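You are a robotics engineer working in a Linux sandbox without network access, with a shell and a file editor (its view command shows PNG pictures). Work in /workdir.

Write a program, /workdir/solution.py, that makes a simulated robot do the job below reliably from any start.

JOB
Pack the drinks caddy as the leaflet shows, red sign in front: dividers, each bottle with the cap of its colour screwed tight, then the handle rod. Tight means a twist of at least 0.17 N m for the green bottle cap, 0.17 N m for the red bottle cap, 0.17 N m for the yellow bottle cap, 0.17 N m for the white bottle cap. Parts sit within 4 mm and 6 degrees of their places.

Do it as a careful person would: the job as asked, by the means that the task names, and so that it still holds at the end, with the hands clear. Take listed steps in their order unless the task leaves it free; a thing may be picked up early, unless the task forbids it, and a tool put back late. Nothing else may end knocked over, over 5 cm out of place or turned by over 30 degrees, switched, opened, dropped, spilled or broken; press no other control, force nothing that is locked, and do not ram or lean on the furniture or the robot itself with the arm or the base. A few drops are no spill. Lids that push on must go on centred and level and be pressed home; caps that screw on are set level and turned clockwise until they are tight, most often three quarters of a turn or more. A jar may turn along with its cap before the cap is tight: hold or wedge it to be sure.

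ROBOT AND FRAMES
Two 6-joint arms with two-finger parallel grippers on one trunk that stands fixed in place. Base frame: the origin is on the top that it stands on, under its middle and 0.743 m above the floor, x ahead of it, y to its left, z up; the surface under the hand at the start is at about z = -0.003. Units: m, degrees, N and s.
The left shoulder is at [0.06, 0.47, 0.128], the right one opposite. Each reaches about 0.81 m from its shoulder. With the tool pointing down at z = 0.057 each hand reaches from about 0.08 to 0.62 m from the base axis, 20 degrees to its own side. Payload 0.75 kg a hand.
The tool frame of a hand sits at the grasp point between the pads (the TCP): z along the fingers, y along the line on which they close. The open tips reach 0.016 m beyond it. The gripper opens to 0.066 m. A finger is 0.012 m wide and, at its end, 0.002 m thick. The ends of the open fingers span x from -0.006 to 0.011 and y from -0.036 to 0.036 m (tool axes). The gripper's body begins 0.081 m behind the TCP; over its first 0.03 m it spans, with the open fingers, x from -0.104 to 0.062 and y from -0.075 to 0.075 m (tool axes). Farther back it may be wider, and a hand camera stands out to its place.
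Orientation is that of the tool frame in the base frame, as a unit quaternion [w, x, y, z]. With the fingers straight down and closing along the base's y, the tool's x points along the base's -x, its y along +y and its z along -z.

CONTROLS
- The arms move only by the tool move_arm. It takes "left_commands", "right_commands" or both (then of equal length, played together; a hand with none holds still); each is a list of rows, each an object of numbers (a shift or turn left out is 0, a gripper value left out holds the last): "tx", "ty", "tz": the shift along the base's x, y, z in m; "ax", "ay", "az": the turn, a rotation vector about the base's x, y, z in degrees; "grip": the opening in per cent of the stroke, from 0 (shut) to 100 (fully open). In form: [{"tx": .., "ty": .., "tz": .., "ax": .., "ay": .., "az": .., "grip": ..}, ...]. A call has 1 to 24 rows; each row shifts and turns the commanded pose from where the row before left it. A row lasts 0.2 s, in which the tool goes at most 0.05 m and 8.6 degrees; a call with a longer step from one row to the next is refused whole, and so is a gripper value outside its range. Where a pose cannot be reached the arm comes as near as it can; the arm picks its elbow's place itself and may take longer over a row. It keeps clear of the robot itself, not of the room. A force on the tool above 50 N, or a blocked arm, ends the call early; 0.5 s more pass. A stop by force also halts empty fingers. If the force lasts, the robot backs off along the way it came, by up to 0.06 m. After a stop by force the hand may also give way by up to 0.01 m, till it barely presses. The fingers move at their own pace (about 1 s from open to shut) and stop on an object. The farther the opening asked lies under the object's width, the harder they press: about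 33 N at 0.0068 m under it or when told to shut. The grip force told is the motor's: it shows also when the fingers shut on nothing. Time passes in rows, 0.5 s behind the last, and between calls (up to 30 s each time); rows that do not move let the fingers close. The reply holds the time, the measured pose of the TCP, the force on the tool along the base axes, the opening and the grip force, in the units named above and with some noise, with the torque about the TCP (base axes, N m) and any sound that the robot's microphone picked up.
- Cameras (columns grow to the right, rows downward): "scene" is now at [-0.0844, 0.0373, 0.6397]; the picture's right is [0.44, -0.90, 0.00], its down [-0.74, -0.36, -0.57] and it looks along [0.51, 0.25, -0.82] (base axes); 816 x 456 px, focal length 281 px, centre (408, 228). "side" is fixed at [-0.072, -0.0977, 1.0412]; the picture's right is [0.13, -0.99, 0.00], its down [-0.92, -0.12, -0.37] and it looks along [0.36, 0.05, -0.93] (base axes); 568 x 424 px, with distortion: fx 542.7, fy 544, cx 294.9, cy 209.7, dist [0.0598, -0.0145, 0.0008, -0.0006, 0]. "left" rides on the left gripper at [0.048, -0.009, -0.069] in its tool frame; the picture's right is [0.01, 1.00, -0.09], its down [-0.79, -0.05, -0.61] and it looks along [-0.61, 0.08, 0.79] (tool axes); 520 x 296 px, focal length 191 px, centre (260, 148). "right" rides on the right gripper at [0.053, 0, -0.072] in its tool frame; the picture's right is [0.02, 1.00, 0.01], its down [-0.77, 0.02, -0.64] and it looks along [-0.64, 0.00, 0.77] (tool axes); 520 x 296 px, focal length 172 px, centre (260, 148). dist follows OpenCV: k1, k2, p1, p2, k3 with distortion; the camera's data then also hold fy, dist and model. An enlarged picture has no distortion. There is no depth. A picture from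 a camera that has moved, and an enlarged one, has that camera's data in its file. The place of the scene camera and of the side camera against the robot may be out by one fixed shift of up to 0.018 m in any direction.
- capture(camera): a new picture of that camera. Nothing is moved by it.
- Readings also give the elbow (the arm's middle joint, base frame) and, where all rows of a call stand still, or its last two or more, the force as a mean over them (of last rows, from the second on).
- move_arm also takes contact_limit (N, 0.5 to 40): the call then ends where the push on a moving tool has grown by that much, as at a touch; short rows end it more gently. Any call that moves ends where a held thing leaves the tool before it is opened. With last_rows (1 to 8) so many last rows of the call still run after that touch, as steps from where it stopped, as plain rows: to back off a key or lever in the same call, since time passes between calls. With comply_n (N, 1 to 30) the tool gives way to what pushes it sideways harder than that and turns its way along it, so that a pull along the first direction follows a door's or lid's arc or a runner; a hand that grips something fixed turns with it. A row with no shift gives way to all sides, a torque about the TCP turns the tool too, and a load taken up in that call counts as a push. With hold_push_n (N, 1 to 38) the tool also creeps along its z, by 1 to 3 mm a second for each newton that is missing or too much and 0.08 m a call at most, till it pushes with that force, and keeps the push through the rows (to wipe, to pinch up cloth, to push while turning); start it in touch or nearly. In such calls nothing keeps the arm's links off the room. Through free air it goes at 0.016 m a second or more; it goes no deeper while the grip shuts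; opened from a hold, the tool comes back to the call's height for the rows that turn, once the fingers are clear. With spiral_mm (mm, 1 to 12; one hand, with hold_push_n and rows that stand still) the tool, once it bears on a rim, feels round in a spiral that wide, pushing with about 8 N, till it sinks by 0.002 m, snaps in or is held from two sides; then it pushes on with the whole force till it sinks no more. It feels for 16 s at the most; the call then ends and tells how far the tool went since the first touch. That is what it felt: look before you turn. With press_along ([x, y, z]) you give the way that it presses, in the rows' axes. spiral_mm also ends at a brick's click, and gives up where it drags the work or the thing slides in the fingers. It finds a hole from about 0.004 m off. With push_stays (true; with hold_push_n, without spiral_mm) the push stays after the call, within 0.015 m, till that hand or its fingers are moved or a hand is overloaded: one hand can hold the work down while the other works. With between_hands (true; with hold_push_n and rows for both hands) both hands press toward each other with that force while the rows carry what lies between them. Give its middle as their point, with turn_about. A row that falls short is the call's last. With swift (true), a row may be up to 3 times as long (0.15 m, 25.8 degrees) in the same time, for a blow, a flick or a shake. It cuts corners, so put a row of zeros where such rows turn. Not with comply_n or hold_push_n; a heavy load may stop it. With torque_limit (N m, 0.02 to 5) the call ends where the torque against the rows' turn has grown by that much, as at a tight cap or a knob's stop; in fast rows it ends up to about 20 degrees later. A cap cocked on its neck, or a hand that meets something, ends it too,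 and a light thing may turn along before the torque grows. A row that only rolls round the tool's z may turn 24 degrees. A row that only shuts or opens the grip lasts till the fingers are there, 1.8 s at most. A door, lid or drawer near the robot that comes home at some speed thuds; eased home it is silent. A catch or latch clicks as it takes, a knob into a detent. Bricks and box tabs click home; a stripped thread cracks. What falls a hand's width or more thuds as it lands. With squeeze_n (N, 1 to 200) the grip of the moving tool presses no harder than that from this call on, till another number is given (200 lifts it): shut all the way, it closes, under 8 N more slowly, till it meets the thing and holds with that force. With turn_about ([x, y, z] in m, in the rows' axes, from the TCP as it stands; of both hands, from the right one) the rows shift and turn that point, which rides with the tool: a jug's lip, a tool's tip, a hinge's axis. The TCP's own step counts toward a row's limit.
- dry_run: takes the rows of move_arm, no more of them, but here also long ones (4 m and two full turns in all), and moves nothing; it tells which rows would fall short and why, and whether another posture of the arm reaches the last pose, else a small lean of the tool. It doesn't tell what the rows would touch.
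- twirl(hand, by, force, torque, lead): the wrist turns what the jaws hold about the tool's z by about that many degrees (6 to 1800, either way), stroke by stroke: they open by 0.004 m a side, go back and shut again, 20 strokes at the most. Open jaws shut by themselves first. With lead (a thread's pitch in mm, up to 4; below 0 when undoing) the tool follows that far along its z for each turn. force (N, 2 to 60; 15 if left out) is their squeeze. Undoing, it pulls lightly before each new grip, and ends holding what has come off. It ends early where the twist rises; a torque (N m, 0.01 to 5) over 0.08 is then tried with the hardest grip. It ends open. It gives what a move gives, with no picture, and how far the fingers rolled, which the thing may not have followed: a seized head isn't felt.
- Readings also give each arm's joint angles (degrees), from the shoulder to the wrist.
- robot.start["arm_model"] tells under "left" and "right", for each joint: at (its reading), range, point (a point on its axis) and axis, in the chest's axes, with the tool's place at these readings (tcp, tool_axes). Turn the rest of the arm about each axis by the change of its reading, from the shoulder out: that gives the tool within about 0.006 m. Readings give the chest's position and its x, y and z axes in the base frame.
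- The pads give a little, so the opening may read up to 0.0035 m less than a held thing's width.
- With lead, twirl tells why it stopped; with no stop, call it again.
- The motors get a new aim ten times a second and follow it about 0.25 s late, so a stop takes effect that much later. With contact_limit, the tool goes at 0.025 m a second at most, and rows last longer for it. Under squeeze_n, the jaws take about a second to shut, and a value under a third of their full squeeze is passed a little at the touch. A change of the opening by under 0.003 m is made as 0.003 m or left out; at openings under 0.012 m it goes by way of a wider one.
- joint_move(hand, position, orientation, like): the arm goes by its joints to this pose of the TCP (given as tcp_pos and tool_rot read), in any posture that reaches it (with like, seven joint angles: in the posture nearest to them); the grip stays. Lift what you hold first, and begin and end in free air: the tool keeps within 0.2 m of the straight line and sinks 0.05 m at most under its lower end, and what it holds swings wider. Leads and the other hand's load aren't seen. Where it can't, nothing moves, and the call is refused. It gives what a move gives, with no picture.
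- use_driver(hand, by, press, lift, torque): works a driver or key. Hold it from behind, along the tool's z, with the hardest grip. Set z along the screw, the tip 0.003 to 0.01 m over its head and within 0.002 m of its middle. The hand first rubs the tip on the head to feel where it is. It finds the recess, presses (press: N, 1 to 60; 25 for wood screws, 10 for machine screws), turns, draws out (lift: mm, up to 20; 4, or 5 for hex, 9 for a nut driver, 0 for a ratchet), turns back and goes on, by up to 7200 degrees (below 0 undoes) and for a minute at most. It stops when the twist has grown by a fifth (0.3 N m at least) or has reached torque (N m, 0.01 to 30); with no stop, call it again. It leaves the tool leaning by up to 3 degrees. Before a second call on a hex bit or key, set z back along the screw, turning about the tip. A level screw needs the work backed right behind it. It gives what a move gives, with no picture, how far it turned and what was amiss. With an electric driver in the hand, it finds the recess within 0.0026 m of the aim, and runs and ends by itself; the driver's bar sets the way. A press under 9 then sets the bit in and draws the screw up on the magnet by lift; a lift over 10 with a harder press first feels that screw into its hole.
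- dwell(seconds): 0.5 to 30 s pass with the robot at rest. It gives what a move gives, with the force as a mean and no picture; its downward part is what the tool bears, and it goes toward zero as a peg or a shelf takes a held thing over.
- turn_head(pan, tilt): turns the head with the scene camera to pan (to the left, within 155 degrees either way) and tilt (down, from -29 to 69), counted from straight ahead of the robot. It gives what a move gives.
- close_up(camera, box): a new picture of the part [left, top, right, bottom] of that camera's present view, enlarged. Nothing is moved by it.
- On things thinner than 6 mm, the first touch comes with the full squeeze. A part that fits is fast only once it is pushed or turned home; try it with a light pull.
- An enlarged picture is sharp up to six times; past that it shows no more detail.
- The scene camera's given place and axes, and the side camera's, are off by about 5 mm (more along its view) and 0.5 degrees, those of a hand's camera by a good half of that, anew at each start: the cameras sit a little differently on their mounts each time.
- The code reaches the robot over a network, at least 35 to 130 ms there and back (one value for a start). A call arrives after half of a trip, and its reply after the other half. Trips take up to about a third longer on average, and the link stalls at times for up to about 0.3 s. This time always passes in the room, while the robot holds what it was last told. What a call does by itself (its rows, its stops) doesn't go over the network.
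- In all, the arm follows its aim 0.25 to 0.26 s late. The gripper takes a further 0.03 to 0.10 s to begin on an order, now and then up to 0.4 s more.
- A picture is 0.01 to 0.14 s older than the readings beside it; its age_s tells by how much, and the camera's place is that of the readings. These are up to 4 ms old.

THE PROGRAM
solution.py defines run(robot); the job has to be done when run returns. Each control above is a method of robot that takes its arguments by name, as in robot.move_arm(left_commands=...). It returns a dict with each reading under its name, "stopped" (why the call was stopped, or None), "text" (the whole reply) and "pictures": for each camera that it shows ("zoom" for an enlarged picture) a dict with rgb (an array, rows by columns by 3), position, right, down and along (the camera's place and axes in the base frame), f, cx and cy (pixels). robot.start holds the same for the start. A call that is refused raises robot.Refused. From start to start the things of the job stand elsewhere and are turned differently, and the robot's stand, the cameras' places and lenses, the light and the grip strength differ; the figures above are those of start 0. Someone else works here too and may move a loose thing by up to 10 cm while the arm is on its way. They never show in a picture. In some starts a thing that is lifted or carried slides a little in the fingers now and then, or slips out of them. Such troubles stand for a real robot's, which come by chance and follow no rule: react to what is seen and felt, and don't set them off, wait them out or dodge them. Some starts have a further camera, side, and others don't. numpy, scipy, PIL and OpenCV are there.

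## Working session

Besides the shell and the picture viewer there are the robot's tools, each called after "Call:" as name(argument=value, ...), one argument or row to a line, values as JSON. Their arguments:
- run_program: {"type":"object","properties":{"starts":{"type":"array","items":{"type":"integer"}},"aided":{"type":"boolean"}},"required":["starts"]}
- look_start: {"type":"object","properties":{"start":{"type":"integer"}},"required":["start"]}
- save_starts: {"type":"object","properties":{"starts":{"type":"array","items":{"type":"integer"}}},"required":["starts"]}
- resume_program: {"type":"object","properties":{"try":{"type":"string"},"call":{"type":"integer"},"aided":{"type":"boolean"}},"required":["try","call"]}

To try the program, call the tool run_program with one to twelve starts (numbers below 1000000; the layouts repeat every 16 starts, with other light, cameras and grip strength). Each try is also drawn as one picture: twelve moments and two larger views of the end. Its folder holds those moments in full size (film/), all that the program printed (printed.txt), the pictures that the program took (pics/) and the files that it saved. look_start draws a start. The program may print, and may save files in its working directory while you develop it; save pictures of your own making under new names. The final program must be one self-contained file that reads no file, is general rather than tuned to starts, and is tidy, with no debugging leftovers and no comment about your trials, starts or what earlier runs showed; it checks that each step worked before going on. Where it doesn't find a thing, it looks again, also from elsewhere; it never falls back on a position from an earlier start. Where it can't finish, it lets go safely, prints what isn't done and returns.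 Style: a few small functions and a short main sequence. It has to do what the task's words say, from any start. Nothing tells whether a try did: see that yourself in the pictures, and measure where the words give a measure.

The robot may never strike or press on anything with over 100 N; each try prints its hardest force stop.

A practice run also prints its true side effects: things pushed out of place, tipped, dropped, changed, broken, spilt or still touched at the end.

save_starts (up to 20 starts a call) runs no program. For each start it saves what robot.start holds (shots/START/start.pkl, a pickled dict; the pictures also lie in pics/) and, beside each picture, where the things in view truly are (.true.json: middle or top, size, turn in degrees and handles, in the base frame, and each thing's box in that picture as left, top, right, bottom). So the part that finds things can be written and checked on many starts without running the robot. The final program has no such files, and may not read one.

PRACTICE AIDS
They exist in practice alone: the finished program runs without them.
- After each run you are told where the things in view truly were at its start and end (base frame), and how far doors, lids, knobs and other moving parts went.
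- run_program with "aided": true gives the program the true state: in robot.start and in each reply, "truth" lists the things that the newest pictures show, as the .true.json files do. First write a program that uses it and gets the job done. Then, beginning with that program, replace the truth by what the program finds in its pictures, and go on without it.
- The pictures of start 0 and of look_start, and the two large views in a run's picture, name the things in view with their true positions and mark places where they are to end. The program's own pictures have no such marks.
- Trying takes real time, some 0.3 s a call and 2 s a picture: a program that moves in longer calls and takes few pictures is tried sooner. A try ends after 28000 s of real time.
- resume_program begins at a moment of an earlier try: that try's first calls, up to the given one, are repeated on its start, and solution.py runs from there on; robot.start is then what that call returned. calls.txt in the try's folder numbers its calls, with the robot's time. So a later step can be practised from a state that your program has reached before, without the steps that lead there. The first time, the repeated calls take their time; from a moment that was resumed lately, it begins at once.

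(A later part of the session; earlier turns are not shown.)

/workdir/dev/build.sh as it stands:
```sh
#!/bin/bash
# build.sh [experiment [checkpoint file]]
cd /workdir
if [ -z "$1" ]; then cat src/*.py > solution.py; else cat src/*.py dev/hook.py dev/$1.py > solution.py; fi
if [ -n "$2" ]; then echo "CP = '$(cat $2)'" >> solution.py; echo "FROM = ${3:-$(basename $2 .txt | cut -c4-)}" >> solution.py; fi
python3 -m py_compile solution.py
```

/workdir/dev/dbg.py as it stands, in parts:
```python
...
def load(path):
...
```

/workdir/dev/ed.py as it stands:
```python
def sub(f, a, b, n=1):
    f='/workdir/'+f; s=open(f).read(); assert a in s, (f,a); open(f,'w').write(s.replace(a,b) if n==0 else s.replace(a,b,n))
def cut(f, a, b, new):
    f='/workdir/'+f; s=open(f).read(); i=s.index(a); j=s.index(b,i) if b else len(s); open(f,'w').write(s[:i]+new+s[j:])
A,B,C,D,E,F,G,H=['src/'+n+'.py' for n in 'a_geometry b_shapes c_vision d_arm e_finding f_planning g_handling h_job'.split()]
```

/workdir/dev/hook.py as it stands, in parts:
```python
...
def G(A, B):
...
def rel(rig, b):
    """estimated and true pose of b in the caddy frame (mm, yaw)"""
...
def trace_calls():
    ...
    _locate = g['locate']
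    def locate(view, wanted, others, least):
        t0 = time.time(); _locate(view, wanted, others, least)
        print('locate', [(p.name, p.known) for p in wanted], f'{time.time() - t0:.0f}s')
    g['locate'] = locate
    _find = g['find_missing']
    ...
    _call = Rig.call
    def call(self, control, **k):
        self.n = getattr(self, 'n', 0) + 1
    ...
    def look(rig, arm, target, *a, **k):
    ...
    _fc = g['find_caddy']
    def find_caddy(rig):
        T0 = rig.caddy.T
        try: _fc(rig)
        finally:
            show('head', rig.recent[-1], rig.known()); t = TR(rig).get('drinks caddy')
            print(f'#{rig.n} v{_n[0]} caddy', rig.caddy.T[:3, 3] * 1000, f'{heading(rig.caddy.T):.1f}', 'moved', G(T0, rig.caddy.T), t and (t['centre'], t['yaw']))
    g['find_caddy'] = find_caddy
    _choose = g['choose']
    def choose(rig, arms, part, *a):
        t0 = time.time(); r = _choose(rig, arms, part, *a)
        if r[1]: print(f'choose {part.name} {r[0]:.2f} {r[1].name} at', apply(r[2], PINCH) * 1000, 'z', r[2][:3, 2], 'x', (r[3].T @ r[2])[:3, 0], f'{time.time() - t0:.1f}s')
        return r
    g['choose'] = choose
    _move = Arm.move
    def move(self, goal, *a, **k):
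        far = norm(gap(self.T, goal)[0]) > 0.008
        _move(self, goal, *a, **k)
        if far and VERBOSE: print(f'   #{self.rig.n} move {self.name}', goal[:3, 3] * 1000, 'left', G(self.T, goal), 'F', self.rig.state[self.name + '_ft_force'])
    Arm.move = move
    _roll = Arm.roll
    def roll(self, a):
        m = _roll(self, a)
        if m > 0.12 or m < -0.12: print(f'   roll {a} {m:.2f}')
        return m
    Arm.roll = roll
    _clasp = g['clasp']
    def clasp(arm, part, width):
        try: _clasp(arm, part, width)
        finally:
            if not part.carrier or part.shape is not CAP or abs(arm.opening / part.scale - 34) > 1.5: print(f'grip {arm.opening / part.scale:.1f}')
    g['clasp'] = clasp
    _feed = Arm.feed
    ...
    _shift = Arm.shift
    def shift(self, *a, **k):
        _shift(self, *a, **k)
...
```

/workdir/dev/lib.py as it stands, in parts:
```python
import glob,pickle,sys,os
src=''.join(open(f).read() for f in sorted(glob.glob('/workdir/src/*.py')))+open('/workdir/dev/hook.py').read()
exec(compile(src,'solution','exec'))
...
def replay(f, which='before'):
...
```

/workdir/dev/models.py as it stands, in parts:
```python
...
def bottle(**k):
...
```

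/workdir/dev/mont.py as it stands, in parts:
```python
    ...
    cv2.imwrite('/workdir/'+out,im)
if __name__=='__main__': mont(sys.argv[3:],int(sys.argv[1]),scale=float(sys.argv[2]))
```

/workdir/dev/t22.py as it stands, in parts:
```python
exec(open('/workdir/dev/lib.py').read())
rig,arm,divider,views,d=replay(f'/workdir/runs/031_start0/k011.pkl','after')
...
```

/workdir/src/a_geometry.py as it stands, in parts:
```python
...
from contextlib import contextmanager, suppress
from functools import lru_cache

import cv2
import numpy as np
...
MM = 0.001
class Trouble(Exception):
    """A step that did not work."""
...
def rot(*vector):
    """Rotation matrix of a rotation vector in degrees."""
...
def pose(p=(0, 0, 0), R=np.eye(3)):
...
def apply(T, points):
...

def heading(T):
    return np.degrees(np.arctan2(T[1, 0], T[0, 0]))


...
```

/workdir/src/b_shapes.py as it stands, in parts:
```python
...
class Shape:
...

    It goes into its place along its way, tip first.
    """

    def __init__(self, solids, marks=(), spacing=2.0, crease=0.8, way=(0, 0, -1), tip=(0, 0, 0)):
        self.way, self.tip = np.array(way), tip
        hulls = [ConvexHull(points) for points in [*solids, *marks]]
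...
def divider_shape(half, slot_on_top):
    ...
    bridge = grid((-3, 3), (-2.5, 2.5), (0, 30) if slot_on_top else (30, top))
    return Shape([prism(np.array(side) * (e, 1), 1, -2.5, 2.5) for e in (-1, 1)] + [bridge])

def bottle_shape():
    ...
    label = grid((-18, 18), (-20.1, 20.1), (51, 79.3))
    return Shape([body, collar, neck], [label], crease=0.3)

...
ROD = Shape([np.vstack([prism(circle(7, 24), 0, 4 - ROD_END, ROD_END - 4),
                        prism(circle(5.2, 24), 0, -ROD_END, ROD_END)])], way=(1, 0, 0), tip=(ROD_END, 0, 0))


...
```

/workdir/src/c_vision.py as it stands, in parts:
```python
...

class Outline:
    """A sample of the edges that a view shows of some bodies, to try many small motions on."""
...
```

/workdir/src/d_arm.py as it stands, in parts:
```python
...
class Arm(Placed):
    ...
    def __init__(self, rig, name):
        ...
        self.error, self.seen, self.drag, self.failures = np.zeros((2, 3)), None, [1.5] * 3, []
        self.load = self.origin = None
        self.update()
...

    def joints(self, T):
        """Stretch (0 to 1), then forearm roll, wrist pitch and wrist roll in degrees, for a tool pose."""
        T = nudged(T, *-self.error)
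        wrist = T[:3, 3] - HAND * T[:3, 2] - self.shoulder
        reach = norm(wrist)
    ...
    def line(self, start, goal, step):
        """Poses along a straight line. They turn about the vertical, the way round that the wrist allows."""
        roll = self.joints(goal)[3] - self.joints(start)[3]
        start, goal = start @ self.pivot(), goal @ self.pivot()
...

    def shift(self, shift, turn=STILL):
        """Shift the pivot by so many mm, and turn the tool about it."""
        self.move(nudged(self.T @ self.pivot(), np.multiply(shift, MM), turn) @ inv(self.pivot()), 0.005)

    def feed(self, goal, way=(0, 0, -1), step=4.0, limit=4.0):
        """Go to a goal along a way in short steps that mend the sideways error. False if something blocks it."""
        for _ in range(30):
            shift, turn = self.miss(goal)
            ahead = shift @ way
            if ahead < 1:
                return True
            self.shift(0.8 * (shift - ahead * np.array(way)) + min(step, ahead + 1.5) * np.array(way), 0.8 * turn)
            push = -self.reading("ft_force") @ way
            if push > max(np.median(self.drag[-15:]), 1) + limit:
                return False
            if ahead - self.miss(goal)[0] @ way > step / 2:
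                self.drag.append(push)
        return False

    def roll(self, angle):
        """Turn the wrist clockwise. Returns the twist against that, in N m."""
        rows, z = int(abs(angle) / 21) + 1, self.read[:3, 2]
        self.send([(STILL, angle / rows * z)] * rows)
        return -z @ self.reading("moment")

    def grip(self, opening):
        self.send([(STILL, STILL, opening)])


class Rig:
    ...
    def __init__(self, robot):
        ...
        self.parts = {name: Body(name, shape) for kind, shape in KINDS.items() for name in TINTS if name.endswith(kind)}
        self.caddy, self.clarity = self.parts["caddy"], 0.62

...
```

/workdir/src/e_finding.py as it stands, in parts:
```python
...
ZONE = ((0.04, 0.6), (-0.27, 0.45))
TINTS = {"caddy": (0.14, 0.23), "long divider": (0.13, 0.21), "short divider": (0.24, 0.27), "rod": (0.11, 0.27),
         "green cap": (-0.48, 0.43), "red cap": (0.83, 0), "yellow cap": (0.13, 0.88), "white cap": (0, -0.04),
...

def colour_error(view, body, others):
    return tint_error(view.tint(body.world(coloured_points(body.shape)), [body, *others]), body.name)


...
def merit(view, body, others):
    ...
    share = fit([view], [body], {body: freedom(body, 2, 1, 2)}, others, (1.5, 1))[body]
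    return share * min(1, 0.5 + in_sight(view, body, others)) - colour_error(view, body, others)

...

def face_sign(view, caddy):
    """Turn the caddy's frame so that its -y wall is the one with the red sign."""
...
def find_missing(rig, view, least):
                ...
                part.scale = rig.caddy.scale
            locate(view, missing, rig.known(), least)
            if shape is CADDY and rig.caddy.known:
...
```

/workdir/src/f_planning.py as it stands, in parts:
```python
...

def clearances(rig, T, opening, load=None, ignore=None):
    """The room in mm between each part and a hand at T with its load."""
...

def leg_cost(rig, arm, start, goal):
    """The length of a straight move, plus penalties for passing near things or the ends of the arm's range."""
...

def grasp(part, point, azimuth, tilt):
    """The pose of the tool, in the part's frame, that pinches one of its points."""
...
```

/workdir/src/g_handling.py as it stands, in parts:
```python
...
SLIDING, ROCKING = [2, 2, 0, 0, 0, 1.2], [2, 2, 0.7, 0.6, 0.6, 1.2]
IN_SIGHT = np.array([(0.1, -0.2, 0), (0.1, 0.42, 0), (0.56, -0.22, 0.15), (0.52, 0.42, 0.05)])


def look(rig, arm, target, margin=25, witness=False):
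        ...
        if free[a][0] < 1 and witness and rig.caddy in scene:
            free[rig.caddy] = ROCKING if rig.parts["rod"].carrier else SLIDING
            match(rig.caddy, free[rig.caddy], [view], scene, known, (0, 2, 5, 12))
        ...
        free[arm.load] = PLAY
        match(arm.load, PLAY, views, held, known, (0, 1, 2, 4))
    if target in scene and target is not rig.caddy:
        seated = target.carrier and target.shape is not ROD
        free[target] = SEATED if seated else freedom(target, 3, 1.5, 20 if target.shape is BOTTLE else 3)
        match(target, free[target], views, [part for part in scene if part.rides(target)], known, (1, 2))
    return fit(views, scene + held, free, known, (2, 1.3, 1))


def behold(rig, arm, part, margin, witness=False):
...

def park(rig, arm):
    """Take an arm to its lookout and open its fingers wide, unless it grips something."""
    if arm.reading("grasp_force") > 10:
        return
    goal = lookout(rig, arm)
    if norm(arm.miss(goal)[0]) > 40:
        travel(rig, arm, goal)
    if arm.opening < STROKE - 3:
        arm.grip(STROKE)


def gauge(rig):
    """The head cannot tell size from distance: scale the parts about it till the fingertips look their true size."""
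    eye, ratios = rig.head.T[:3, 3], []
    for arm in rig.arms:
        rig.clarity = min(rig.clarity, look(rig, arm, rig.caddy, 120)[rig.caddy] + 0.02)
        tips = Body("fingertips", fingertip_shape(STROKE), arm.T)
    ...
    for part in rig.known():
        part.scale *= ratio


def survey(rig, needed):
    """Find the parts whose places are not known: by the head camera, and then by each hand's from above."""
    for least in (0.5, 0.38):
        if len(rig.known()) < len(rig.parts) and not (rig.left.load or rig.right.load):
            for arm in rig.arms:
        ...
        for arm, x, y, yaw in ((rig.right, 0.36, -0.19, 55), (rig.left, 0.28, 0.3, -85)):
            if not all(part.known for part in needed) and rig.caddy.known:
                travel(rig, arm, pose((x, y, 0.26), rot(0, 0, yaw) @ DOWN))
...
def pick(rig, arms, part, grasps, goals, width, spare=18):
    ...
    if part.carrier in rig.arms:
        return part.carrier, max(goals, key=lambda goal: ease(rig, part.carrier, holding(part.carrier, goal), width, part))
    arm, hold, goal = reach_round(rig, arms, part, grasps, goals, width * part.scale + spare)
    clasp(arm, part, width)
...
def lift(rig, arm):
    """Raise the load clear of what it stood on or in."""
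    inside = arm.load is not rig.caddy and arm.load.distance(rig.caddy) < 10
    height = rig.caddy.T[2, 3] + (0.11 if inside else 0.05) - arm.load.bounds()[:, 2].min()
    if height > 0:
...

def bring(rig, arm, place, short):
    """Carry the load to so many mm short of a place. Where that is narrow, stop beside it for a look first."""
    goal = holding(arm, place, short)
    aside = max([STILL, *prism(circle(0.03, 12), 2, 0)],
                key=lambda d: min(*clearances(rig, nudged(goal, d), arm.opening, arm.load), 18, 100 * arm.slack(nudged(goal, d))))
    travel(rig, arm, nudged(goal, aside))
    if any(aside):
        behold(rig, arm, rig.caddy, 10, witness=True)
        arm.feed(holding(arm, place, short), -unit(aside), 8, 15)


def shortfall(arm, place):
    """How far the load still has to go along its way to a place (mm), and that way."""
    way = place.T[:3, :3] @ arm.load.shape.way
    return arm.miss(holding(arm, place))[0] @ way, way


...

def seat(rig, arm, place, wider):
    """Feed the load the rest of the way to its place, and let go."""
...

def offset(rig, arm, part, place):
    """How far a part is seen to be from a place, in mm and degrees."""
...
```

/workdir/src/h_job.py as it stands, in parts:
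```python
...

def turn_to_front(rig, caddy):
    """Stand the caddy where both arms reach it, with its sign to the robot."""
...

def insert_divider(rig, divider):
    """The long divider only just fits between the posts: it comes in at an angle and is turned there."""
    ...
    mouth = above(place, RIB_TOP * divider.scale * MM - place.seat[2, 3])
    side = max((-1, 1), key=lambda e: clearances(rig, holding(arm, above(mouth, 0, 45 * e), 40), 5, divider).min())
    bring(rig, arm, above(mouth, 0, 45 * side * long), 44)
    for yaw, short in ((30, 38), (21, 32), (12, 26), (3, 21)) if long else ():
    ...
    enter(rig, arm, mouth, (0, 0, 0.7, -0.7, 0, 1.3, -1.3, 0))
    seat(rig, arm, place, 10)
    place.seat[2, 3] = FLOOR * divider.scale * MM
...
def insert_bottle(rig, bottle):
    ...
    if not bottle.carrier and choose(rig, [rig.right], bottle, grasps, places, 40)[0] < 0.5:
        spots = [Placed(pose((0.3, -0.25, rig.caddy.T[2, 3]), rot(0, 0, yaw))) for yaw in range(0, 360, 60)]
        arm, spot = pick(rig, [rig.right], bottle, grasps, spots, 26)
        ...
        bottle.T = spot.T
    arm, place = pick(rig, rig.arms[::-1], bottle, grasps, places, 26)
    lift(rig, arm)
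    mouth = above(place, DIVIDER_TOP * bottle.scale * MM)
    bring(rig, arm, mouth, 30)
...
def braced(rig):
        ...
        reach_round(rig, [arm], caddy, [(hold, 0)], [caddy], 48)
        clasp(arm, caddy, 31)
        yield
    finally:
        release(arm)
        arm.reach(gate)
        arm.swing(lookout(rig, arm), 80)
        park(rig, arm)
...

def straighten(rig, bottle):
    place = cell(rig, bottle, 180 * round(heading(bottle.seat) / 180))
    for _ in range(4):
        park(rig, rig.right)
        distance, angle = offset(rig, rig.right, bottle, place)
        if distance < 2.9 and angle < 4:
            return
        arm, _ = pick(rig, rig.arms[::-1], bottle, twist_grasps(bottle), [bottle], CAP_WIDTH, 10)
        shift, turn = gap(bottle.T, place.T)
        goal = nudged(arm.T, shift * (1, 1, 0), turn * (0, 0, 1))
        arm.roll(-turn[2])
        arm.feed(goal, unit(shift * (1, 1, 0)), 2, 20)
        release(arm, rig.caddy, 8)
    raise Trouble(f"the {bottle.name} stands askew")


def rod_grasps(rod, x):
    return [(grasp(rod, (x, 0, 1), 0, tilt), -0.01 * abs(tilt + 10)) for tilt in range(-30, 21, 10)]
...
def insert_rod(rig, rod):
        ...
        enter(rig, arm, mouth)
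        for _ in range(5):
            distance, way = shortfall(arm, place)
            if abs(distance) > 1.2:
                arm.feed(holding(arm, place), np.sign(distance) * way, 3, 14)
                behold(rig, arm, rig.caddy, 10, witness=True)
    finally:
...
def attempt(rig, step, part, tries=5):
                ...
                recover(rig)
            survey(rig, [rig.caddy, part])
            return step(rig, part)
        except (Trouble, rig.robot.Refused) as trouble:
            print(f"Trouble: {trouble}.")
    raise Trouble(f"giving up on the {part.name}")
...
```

View /workdir/w/m.png

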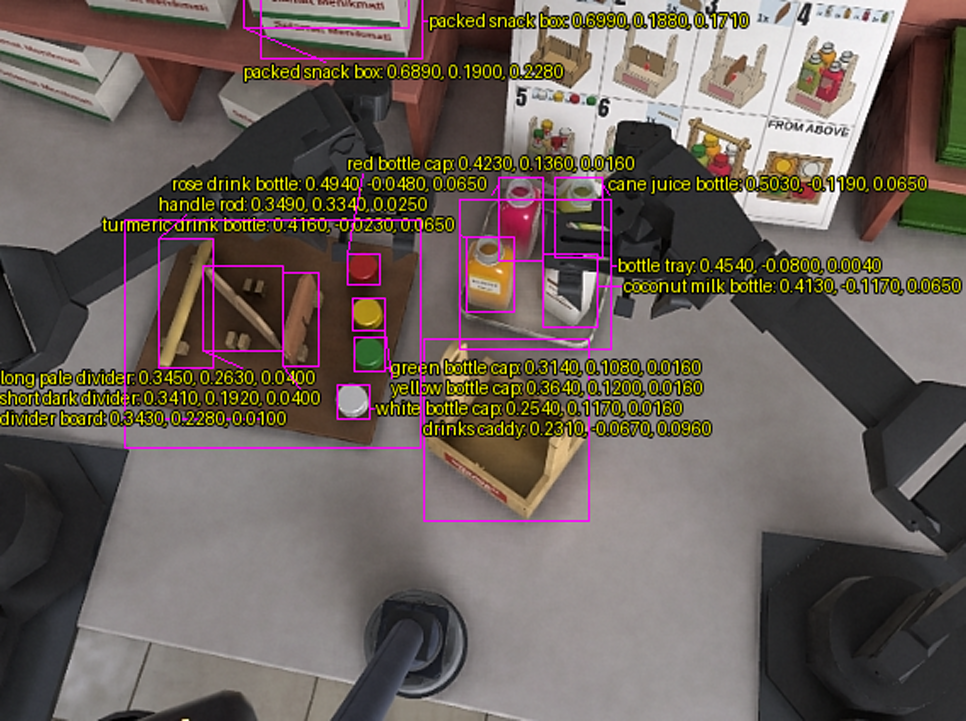

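```bash
cd /workdir; cp -r src w/src_031; cat > /tmp/e.py <<'E'
exec(open('/workdir/dev/ed.py').read())
# geometry
sub(A,'def heading(T):','''def capped(v, most):
    return v * min(1, most / (norm(v) + 1e-9))


def heading(T):''')
# shapes: aliases
sub(B,'''    It goes into its place along its way, tip first.
''','''    It goes into its place along its way, tip first. Aliases are motions after which it looks much the same.
''')
sub(B,'tip=(0, 0, 0)):\n        self.way, self.tip = np.array(way), tip','tip=(0, 0, 0), aliases=()):\n        self.way, self.tip, self.aliases = np.array(way), tip, aliases')
sub(B,'''for e in (-1, 1)] + [bridge])''','''for e in (-1, 1)] + [bridge],
                 aliases=[pose((0, 0, z * MM)) for z in range(-15, 25, 5) if z])''')
sub(B,'[label], crease=0.3)','[label], crease=0.3, aliases=[pose(R=rot(0, 0, yaw)) for yaw in range(20, 180, 20)])')
sub(B,'''-ROD_END, ROD_END)])], way=(1, 0, 0), tip=(ROD_END, 0, 0))''','''-ROD_END, ROD_END)])],
            way=(1, 0, 0), tip=(ROD_END, 0, 0), aliases=[pose((x * MM, 0, 0)) for x in range(-27, 28, 3) if x])''')
# vision
sub(C,'''class Outline:''','''def resolve(views, body, others):
    """Of the poses in which a body looks much the same, take the one whose edges the pictures show best."""
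    start, results = body.T, []
    for alias in [np.eye(4), *body.shape.aliases] if body.shape.aliases else ():
        body.T, evidence = start @ alias, 0 if results else 1
        fit(views, [body], {body: [1, 1, 1, 0.1, 0.1, 5]}, others, (1.5,))
        for view in views:
            _, uv, way, length = view.trace(body, view.edges(body, others))
            evidence += length @ (view.nearest_edges(uv, way, 1)[1] - 0.35) if len(uv) else 0
        results.append((evidence, body.T if results else start))
    body.T = max(results, key=lambda result: result[0], default=(0, start))[1]


class Outline:''')
# arm
sub(D,'''    def joints(self, T):
        """Stretch (0 to 1), then forearm roll, wrist pitch and wrist roll in degrees, for a tool pose."""
        T = nudged(T, *-self.error)
''','''    def expected(self, T):
        """The reading at a true pose. The present error counts less the farther off that is."""
        return nudged(T, *-self.error * max(0, 1 - norm(T[:3, 3] - self.T[:3, 3]) / 0.3))

    def joints(self, T):
        """Stretch (0 to 1), then forearm roll, wrist pitch and wrist roll in degrees, for a tool pose."""
        T = self.expected(T)
''')
sub(D,'''        T = nudged(T, *-self.error)
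        x, y, _''','''        T = self.expected(T)
        x, y, _''')
sub(D,'roll = self.joints(goal)[3] - self.joints(start)[3]','roll = self.joints(goal)[3] - self.joints(start)[3] if norm(gap(start, goal)[1]) > 20 else 0')
cut(D,'    def shift(self','    def roll(','''    def shift(self, shift, turn=STILL):
        """Shift the pivot by so many mm, and turn the tool about it."""
        self.move(nudged(self.T @ self.pivot(), shift * MM, capped(turn, 12)) @ inv(self.pivot()), 0.005)

    def settle(self, goal):
        """Creep onto a pose close by."""
        for _ in range(8):
            shift, turn = self.miss(goal)
            if norm(shift) > 0.7 or norm(turn) > 0.8:
                self.shift(capped(0.7 * shift, 3), 0.7 * turn)

    def feed(self, goal, way=(0, 0, -1), step=4.0, limit=4.0):
        """Go to a goal along a way in short steps that mend the sideways error. False if something blocks it."""
        way, aheads = np.array(way), []
        while len(aheads) < 7 or aheads[-7] - aheads[-1] > 1.5:
            shift, turn = self.miss(goal)
            ahead = shift @ way
            aheads.append(ahead)
            if ahead < 1 and norm(turn) < 3:
                break
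            self.shift(capped(0.8 * (shift - ahead * way), 6) + min(step, ahead + 1.5) * (ahead >= 1) * way, 0.8 * turn)
            push = -self.reading("ft_force") @ way
            if push > max(np.median(self.drag[-15:]), 1) + limit:
                return False
            if way[2] < -0.5 and ahead - self.miss(goal)[0] @ way > step / 2:
                self.drag.append(push)
        return aheads[-1] < 1

''')
sub(D,'def shift(self, shift, turn=STILL)','def shift(self, shift, turn)')
sub(D,'self.load = self.origin = None','self.load, self.origin, self.bracing = None, None, False')
sub(D,'''self.caddy, self.clarity = self.parts["caddy"], 0.62''','''self.caddy, self.rod, self.clarity, self.table = self.parts["caddy"], self.parts["rod"], 0.62, 0.0''')
sub(D,'''    def call(self, control''','''    def packed(self):
        return [part for part in self.known() if part.rides(self.caddy)]

    def call(self, control''')
# finding
cut(E,'def locate(','def face_sign','''def locate(rig, view, wanted, least):
    """Search a picture for parts of one shape, and tell them by colour. The first one found gives the scale."""
    shape, first = wanted[0].shape, not rig.known()
    others = [other for other in rig.known() if not any(other.rides(part) for part in wanted)]
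    height = rig.table + REST_HEIGHT.get(shape, 8 * MM)
    trials = [Body(part.name, shape, body.T, part.scale * size) for part in wanted
              for body in proposals(view, part, height, others, 4 - first) for size in ((0.94, 1, 1.06) if first else (1,))]
    for body in trials * (2 if shape is CADDY else 1):
        search(body, freedom(body, 3, 2, 5), [view], [body], others)
        fit([view], [body], {body: freedom(body, 3, 2, 4)}, others, scale_sd=0.03 * first)
    for _ in wanted:
        merits = {body: merit(view, body, others) for body in trials if not overlaps(body, others)}
        best = max(merits, key=merits.get, default=None)
        if not best or merits[best] < least:
            return False
        part = rig.parts[best.name]
        part.carrier, part.T, part.scale, part.known = None, best.T, best.scale, True
        others, trials = [*others, part], [body for body in trials if body.name != best.name]
    return True


''')
sub(E,'locate(view, missing, rig.known(), least)','locate(rig, view, missing, least)')
sub(E,'''def colour_error(view, body, others):
    return tint_error(view.tint(body.world(coloured_points(body.shape)), [body, *others]), body.name)
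''','''def colour_error(view, body, others, name):
    return tint_error(view.tint(body.world(coloured_points(body.shape)), [body, *others]), name)


def wrong_colour(rig, view, part):
    """Whether another part of the same shape is seen in its place."""
    errors = {other: colour_error(view, part, rig.known(), other.name) for other in rig.parts.values() if other.shape is part.shape}
    return errors[part] > min(errors.values()) + 0.15
''')
sub(E,'- colour_error(view, body, others)','- colour_error(view, body, others, body.name)')
s=open('/workdir/'+E).read().rstrip('\n')+'''


def find_caddy(rig):
    """Find the caddy and what it holds by the head camera, also if it was moved."""
    caddy = rig.caddy
    for arm in rig.arms:
        arm.seen = None
    for margin, widths in ((30, (1, 2)), (130, (4, 8, 10))):
        view = rig.view(caddy.bounds(margin))
        if match(caddy, freedom(caddy, 5, 0.2, 2.5), [view], rig.packed(), rig.known(), widths) > 0.45:
            break
    else:
        view = rig.view(IN_SIGHT)
        if not locate(rig, view, [caddy], 0.33):
            raise Trouble("the caddy cannot be found")
    return view


def recheck(rig, shape):
    """See by the head camera whether any loose part of a shape has been moved."""
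    loose = [part for part in rig.known() if part.shape is shape and not part.carrier]
    view = loose and rig.view(IN_SIGHT)
    for part in loose:
        twin, others = Body(part.name, shape, part.T, part.scale), [other for other in rig.known() if other is not part]
        search(twin, freedom(twin, 3, 2, 5), [view], [twin], others)
        if in_sight(view, twin, others) > 0.3 and merit(view, twin, others) < 0.3:
            locate(rig, view, [part], 0.5)


'''
open('/workdir/'+E,'w').write(s)
sub(E,'TINTS = {','IN_SIGHT = np.array([(0.1, -0.2, 0), (0.1, 0.42, 0), (0.56, -0.22, 0.15), (0.52, 0.42, 0.05)])\nTINTS = {')
# planning
cut(F,'def leg_cost(','def grasp(','''def leg_cost(rig, arm, start, goal, bound=CRASH):
    """The length of a straight move, plus penalties for passing near things or the ends of the arm's range."""
    cost, widest = norm(gap(start, goal)[0]), -np.inf
    for T in arm.line(start, goal, 0.01):
        room = clearances(rig, T, arm.opening, arm.load)
        low = (apply(T, arm.pivot()[:3, 3])[2] - rig.table) / MM - 15
        cost += 0.75 * (np.maximum(1 - np.r_[room, low] / 25, 0) ** 3).sum() + CRASH * (room < np.minimum(widest - 4, 3)).any()
        cost += 10 * max(0.2 - arm.slack(T), 0) + 1.5 * max(T[0, 3] - 0.45, 0)
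        widest = np.maximum(widest, room)
        if cost > bound:
            break
    return cost


def detours(rig, arm, T):
    """Ways (cost, poses) from a pose into the open: up or aside, and from there on toward the arm's own side."""
    sides = ((0, 0), (-0.06, 0), (0.06, 0), (-0.11, 0), (0.11, 0), (0, 0.1 * arm.side))
    ends = [nudged(T, (*side, up)) for up in (0, 0.04, 0.09, 0.14) for side in sides]
    ways = sorted(((leg_cost(rig, arm, T, end), [end]) for end in ends), key=lambda way: way[0])
    return ways + [(cost + leg_cost(rig, arm, end, far), [end, far]) for cost, (end,) in ways[:8]
                   for far in [nudged(end, (0, 0.18 * arm.side, 0))]]


def travel(rig, arm, goal):
    """Go to a pose by the cheapest way: straight, or by a detour at either end."""
    best, stops = leg_cost(rig, arm, arm.T, goal), []
    if best > norm(gap(arm.T, goal)[0]) + 0.1:
        ways = [(a + b + norm(gap(A[-1], B[-1])[0]), a + b, A, B)
                for (a, A), (b, B) in product(detours(rig, arm, arm.T), detours(rig, arm, goal))]
        for least, ends, A, B in sorted(ways, key=lambda way: way[0]):
            cost = ends + leg_cost(rig, arm, A[-1], B[-1], min(best, CRASH) - ends) if least < 0.9 * best else best
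            if cost < best:
                best, stops = cost, A + B[::-1]
    if best > CRASH:
        raise Trouble(f"there is no free way for the {arm.name} hand")
    for T in (*stops, goal):
        if norm(np.r_[arm.miss(T)]) > 12 or T is goal:
            arm.reach(T)


''')
sub(F,'def clearances(','CRASH = 1000\n\n\ndef clearances(')
sub(A,'from functools import lru_cache\n','from functools import lru_cache\nfrom itertools import product\n')
# handling
sub(G,'IN_SIGHT = np.array([(0.1, -0.2, 0), (0.1, 0.42, 0), (0.56, -0.22, 0.15), (0.52, 0.42, 0.05)])\n','')
sub(G,'rig.parts["rod"]','rig.rod')
sub(G,'''known, (0, 1, 2, 4))
''','''known, (0, 1, 2, 4))
        resolve(views, arm.load, known)
''')
sub(G,'''known, (1, 2))
    return fit(views, scene + held, free, known, (2, 1.3, 1))''','''known, (1, 2))
        resolve(views, target, known)
    shares = fit(views, scene + held, free, known, (2, 1.3, 1))
    return {**shares, target: 0} if not target.carrier and wrong_colour(rig, views[-1], target) else shares''')
cut(G,'def park(','def gauge','''def park(rig, arm):
    """Take an arm to its lookout, and open its fingers wide if they are empty."""
    if arm.bracing:
        return
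    if norm(gap(arm.T, lookout(rig, arm))[0]) > 0.04:
        travel(rig, arm, lookout(rig, arm))
    if arm.opening < STROKE - 3 and not arm.load:
        arm.grip(STROKE)


''')
sub(G,'''        part.scale *= ratio
''','''        part.scale *= ratio
    drift = np.mean([arm.error[0] for arm in rig.arms], axis=0)
    for thing in [rig.head, *rig.arms, *rig.known()]:
        thing.T = nudged(thing.T, -drift)
    rig.table = rig.caddy.T[2, 3]
''')
sub(G,'''scale the parts about it till the fingertips look their true size."""''','''scale the parts about it till the fingertips look their true size.

    Then shift it and them to where the arms' readings put them.
    """''')
sub(G,''' and not (rig.left.load or rig.right.load):''',':')
sub(G,'''for part in needed) and rig.caddy.known:''','''for part in needed) and rig.caddy.known and not arm.load:''')
sub(G,'''        return part.carrier, max(goals, key=lambda goal: ease(rig, part.carrier, holding(part.carrier, goal), width, part))
''','''        arm = part.carrier
        return arm, max(goals, key=lambda goal: min(ease(rig, arm, holding(arm, goal), width, part), 0.3)
                        - 0.001 * norm(gap(part.T, goal.T)[1]))
''')
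sub(G,'height = rig.caddy.T[2, 3] + (0.11','height = rig.table + (0.11')
sub(G,'inside = arm.load is not rig.caddy and arm.load.distance','inside = arm.load.distance')
cut(G,'def bring(','def shortfall','''def bring(rig, arm, place, short):
    """Carry the load to so many mm short of a place. Where that is narrow, it goes in by eye from the roomiest side."""
    def room(aside):
        T = nudged(holding(arm, place, short), aside)
        return min(*clearances(rig, T, arm.opening, arm.load), 26, 100 * arm.slack(T))

    distances = np.arange(10) * 0.01
    way = min(prism(circle(1, 16), 2, 0, 0.6), key=lambda way: sum(1 / max(room(d * way), 0.5) for d in distances))
    far = max(distances, key=lambda d: room(d * way) - 40 * d)
    travel(rig, arm, nudged(holding(arm, place, short), far * way))
    for distance in np.linspace(far, 0, int(np.ceil(far / 0.035)) + 1)[1:]:
        behold(rig, arm, rig.caddy, 10, witness=True)
        arm.feed(nudged(holding(arm, place, short), distance * way), -unit(way), 8, 15)


''')
cut(G,'def seat(','def offset','''def seat(rig, arm, place, wider, leeways=(5, 5, 8)):
    """Feed the load the rest of the way to its place, and let go. Where it binds, draw it back a little and try again."""
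    part = arm.load
    for leeway in leeways:
        arm.feed(holding(arm, place, 0.5), step=6, limit=6)
        behold(rig, arm, place.carrier, 10, witness=True)
        distance, _ = shortfall(arm, place)
        if distance < leeway:
            release(arm, place.carrier, wider)
            part.seat[2, 3] = place.seat[2, 3]
            return
        withdraw(arm, place, distance + 4)
    raise Trouble(f"the {part.name} is stuck")


''')
s=open('/workdir/'+G).read(); open('/workdir/'+G,'w').write(s[:s.index('def find_caddy')])
# job
cut(H,'def turn_to_front','def insert_divider','''def astray(caddy, distance, angle):
    shift, turn = gap(caddy.T, CADDY_SPOT)
    return bool(caddy.carrier) or norm(shift[:2]) > distance * MM or norm(turn) > angle


def turn_to_front(rig, caddy):
    """Stand the caddy where both arms reach it, with its sign to the robot. With bottles in it, it is slid."""
    if not astray(caddy, 10, 3):
        return
    spot, height = Placed(raised(CADDY_SPOT, rig.table)), 40 * (len(rig.packed()) < 4)
    grasps = [(grasp(caddy, (x, 0, HOLE_Z - 11), azimuth, 0), 0) for x in (-POST_X, POST_X) for azimuth in (-90, 90)]
    arms = sorted((arm for arm in rig.arms if not arm.load), key=lambda arm: -choose(rig, [arm], caddy, grasps, [spot], 23)[0])
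    arm, _ = pick(rig, arms, caddy, grasps, [spot], 9)
    for axes in ((0, 0, 1), (1, 1, 1)):
        arm.reach(nudged(arm.T, gap(caddy.T, raised(spot.T, height * MM))[0] * axes), 0.012)
    arm.move(holding(arm, spot, height))
    advance(rig, arm, spot, 15, -6)
    release(arm, wider=26)
    caddy.T = spot.T
    park(rig, arm)
    find_caddy(rig)
    face_sign(rig.view(caddy.bounds(60)), caddy)
    if astray(caddy, 15, 5):
        raise Trouble("the caddy does not face the front")


''')
sub(H,'''    side = max((-1, 1), key=lambda e: clearances(rig, holding(arm, above(mouth, 0, 45 * e), 40), 5, divider).min())
''','''    turns = {e: [holding(arm, above(mouth, 0, yaw * e), 40) for yaw in (45, 30, 15)] for e in (-1, 1)}
    side = max(turns, key=lambda e: min(*clearances(rig, turns[e][0], 5, divider), *(50 * arm.slack(T) for T in turns[e])))
''')
sub(H,'seat(rig, arm, place, 10)','seat(rig, arm, place, 10, (4, 6, 8 if long else 26))')
sub(H,'-0.25, rig.caddy.T[2, 3])','-0.25, rig.table)')
sub(H,'''bottle, grasps, places, 26)
''','''bottle, grasps, places, 26)
    recheck(rig, BOTTLE)
''')
sub(H,'''        clasp(arm, caddy, 31)
        yield
    finally:
''','''        clasp(arm, caddy, 31)
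        arm.bracing = True
        yield
    finally:
        arm.bracing = False
''')
cut(H,'def straighten','def rod_grasps','''def straighten(rig, bottle):
    """Stand a bottle in the middle of its cell."""
    place = cell(rig, bottle, 180 * round(heading(inv(rig.caddy.T) @ bottle.T) / 180))
    for tolerance in (1.8, 2, 2.3, 2.8):
        if bottle.carrier is rig.caddy:
            distance, angle = offset(rig, rig.right, bottle, place)
            if distance < tolerance and angle < 1.5 * tolerance:
                return
        arm, _ = pick(rig, [rig.right], bottle, twist_grasps(bottle), [bottle], CAP_WIDTH, 10)
        for short in (3, 1.5):
            behold(rig, arm, rig.caddy, 10, witness=True)
            arm.settle(holding(arm, place, short))
        release(arm, rig.caddy, 8)
    raise Trouble(f"the {bottle.name} stands askew")


''')
cut(H,'''        for _ in range(5):
            distance, way''','''    finally:
        release(arm, rig.caddy)''','''        for _ in range(5):
            if abs(shortfall(arm, place)[0]) > 1.2:
                arm.settle(holding(arm, place))
                behold(rig, arm, rig.caddy, 10, witness=True)
''')
sub(H,'''            survey(rig, [rig.caddy, part])
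''','''            survey(rig, [rig.caddy, part])
            if astray(rig.caddy, 25, 10) and rig.rod.carrier is not rig.caddy:
                turn_to_front(rig, rig.caddy)
''')
sub(E,'''            break
    else:
        view = rig.view(IN_SIGHT)
        if not locate(rig, view, [caddy], 0.33):
            raise Trouble("the caddy cannot be found")
    return view
''','''            return
    view = rig.view(IN_SIGHT)
    if not locate(rig, view, [caddy], 0.33):
        raise Trouble("the caddy cannot be found")
    face_sign(view, caddy)
''')
sub('dev/hook.py','''    def locate(view, wanted, others, least):
        t0 = time.time(); _locate(view, wanted, others, least)
        print('locate', [(p.name, p.known) for p in wanted], f'{time.time() - t0:.0f}s')
''','''    def locate(rig, view, wanted, least):
        t0 = time.time(); T0 = wanted[0].T; was = wanted[0].known; r = _locate(rig, view, wanted, least)
        print('RELOCATE' if was else 'locate', [(p.name, p.known) for p in wanted], r, G(T0, wanted[0].T) if was else '', f'{time.time() - t0:.0f}s'); return r
    _resolve = g['resolve']
    def resolve(views, body, others):
        T0 = body.T; _resolve(views, body, others)
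        if norm(gap(T0, body.T)[0]) > 0.003 or norm(gap(T0, body.T)[1]) > 5: print('ALIAS', body.name, G(T0, body.T))
    g['resolve'] = resolve
    _travel = g['travel']
    def travel(*a):
        t0 = time.process_time(); _travel(*a)
        if time.process_time() - t0 > 8: print(f'SLOW travel {time.process_time() - t0:.0f}')
    g['travel'] = travel
    _settle = Arm.settle
    def settle(self, goal):
        n = self.rig.n; _settle(self, goal); print(f'settle {self.rig.n - n}', np.round(self.miss(goal)[0], 1))
    Arm.settle = settle
''')
E
python3 /tmp/e.py; dev/build.sh e10; cat > dev/t23.py <<'E'
# replay recorded looks with the present code: run k...
exec(open('/workdir/dev/lib.py').read())
def again(f,prev=None):
    rig,arm,part,views,d=replay(f,'before'); _,_,a,k=d['args']
    if prev is not None and prev[0]==(arm.load or part).name and prev[2]==bool(arm.load): (arm.load or part).seat=prev[1]
    t=time.time(); s=look(rig,arm,part,*a,**k); b=arm.load or part
    print(os.path.basename(f),b.name,f"{s[part]:.2f} {s[b]:.2f} all {s['all']:.2f} (was {d['share']:.2f})",rel(rig,b),f'{time.time()-t:.1f}s')
    return b.name,b.seat,bool(arm.load)
if __name__=='__main__':
    for k in sys.argv[2:]: again(f'/workdir/runs/{sys.argv[1]}/k{int(k):03d}.pkl')
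E
python3 dev/t23.py 031_start2 70 71 72 74 80 | sed 's/  */ /g'; python3 dev/t23.py 031_start1 235 236 238 240 244 248 252 260 262 264 266 270 276 278 | sed 's/  */ /g'
```

```text
k070.pkl green bottle 0.62 0.62 all 0.70 (was 0.70) est [-31.43 -26.97 70.79 -2.4 ] true [-32.89 -24.87 70. -1. ] tilt 0 0.6s
k071.pkl red bottle 0.59 0.59 all 0.64 (was 0.60) est [ 47.92 226.26 66.86 -33.7 ] true [ 52. 228.32 68. -35. ] tilt 0 0.8s
k072.pkl red bottle 0.66 0.66 all 0.61 (was 0.53) est [ 47.83 225.42 66.34 -33.31] true [ 52. 228.32 68. -35. ] tilt 0 0.6s
k074.pkl red bottle 0.72 0.67 all 0.70 (was 0.64) est [ 50.22 -47.15 168.42 -62.9 ] true [ 50.4 -46.79 168. -62. ] tilt 1 1.2s
k080.pkl red bottle 0.72 0.49 all 0.66 (was 0.66) est [ 28.37 -27.68 139.55 -0.08] true [ 27.15 -24.96 140. -60. ] tilt 3 1.2s
k235.pkl rod 0.89 0.89 all 0.89 (was 0.89) est [-372.89 73.89 28.05 -86.79] true [-381.8 55.5 30. -84. ] tilt 0 0.3s
k236.pkl rod 0.85 0.85 all 0.85 (was 0.85) est [-372.9 74.21 27.84 -86.85] true [-381.8 55.5 30. -84. ] tilt 0 0.3s
k238.pkl rod 0.69 0.82 all 0.71 (was 0.71) est [-221.69 6.48 195.15 2.77] true [-222.99 6.46 195. 3. ] tilt 6 0.9s
k240.pkl rod 0.70 0.83 all 0.71 (was 0.71) est [-187.56 1.94 188.88 -0.01] true [-191.58 1.64 189. 0. ] tilt 1 0.8s
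k244.pkl rod 0.71 0.81 all 0.72 (was 0.72) est [-149.89 0.74 189.36 0.19] true [-167.43 0.32 189. 0. ] tilt 1 0.8s
k248.pkl rod 0.71 0.74 all 0.71 (was 0.71) est [-128.5 1.25 189.72 -0.25] true [-146.41 0.79 189. 0. ] tilt 1 0.8s
k252.pkl rod 0.73 0.77 all 0.73 (was 0.72) est [-128.02 1.38 189.85 0.05] true [-128.39 1.05 190. 0. ] tilt 1 0.8s
k260.pkl rod 0.72 0.74 all 0.72 (was 0.71) est [-84.51 0.78 190.77 -0.81] true [-85.21 0.06 190. -1. ] tilt 2 0.8s
k262.pkl rod 0.77 0.77 all 0.66 (was 0.65) est [-86.25 0.63 187.33 -1.2 ] true [-87.21 -0.08 187. -1. ] tilt 9 1.1s
k264.pkl rod 0.74 0.74 all 0.68 (was 0.67) est [-86.22 0.51 187.3 -1. ] true [-87.21 -0.08 187. -1. ] tilt 9 1.0s
k266.pkl rod 0.68 0.68 all 0.69 (was 0.68) est [-85.93 0.47 187.16 -1.19] true [-87.21 -0.08 187. -1. ] tilt 9 1.1s
k270.pkl rod 0.67 0.78 all 0.69 (was 0.68) est [-55.63 0.05 191.15 0.07] true [-56.21 1.08 190. 0. ] tilt 10 0.8s
k276.pkl rod 0.66 0.77 all 0.68 (was 0.68) est [-13.35 -0.49 188.91 1.28] true [-17.12 0.21 190. 0. ] tilt 8 0.7s
k278.pkl rod 0.78 0.78 all 0.68 (was 0.68) est [-20.12 -0.73 188.86 1.18] true [-23.08 -0.42 189. 0. ] tilt 12 0.9s
```

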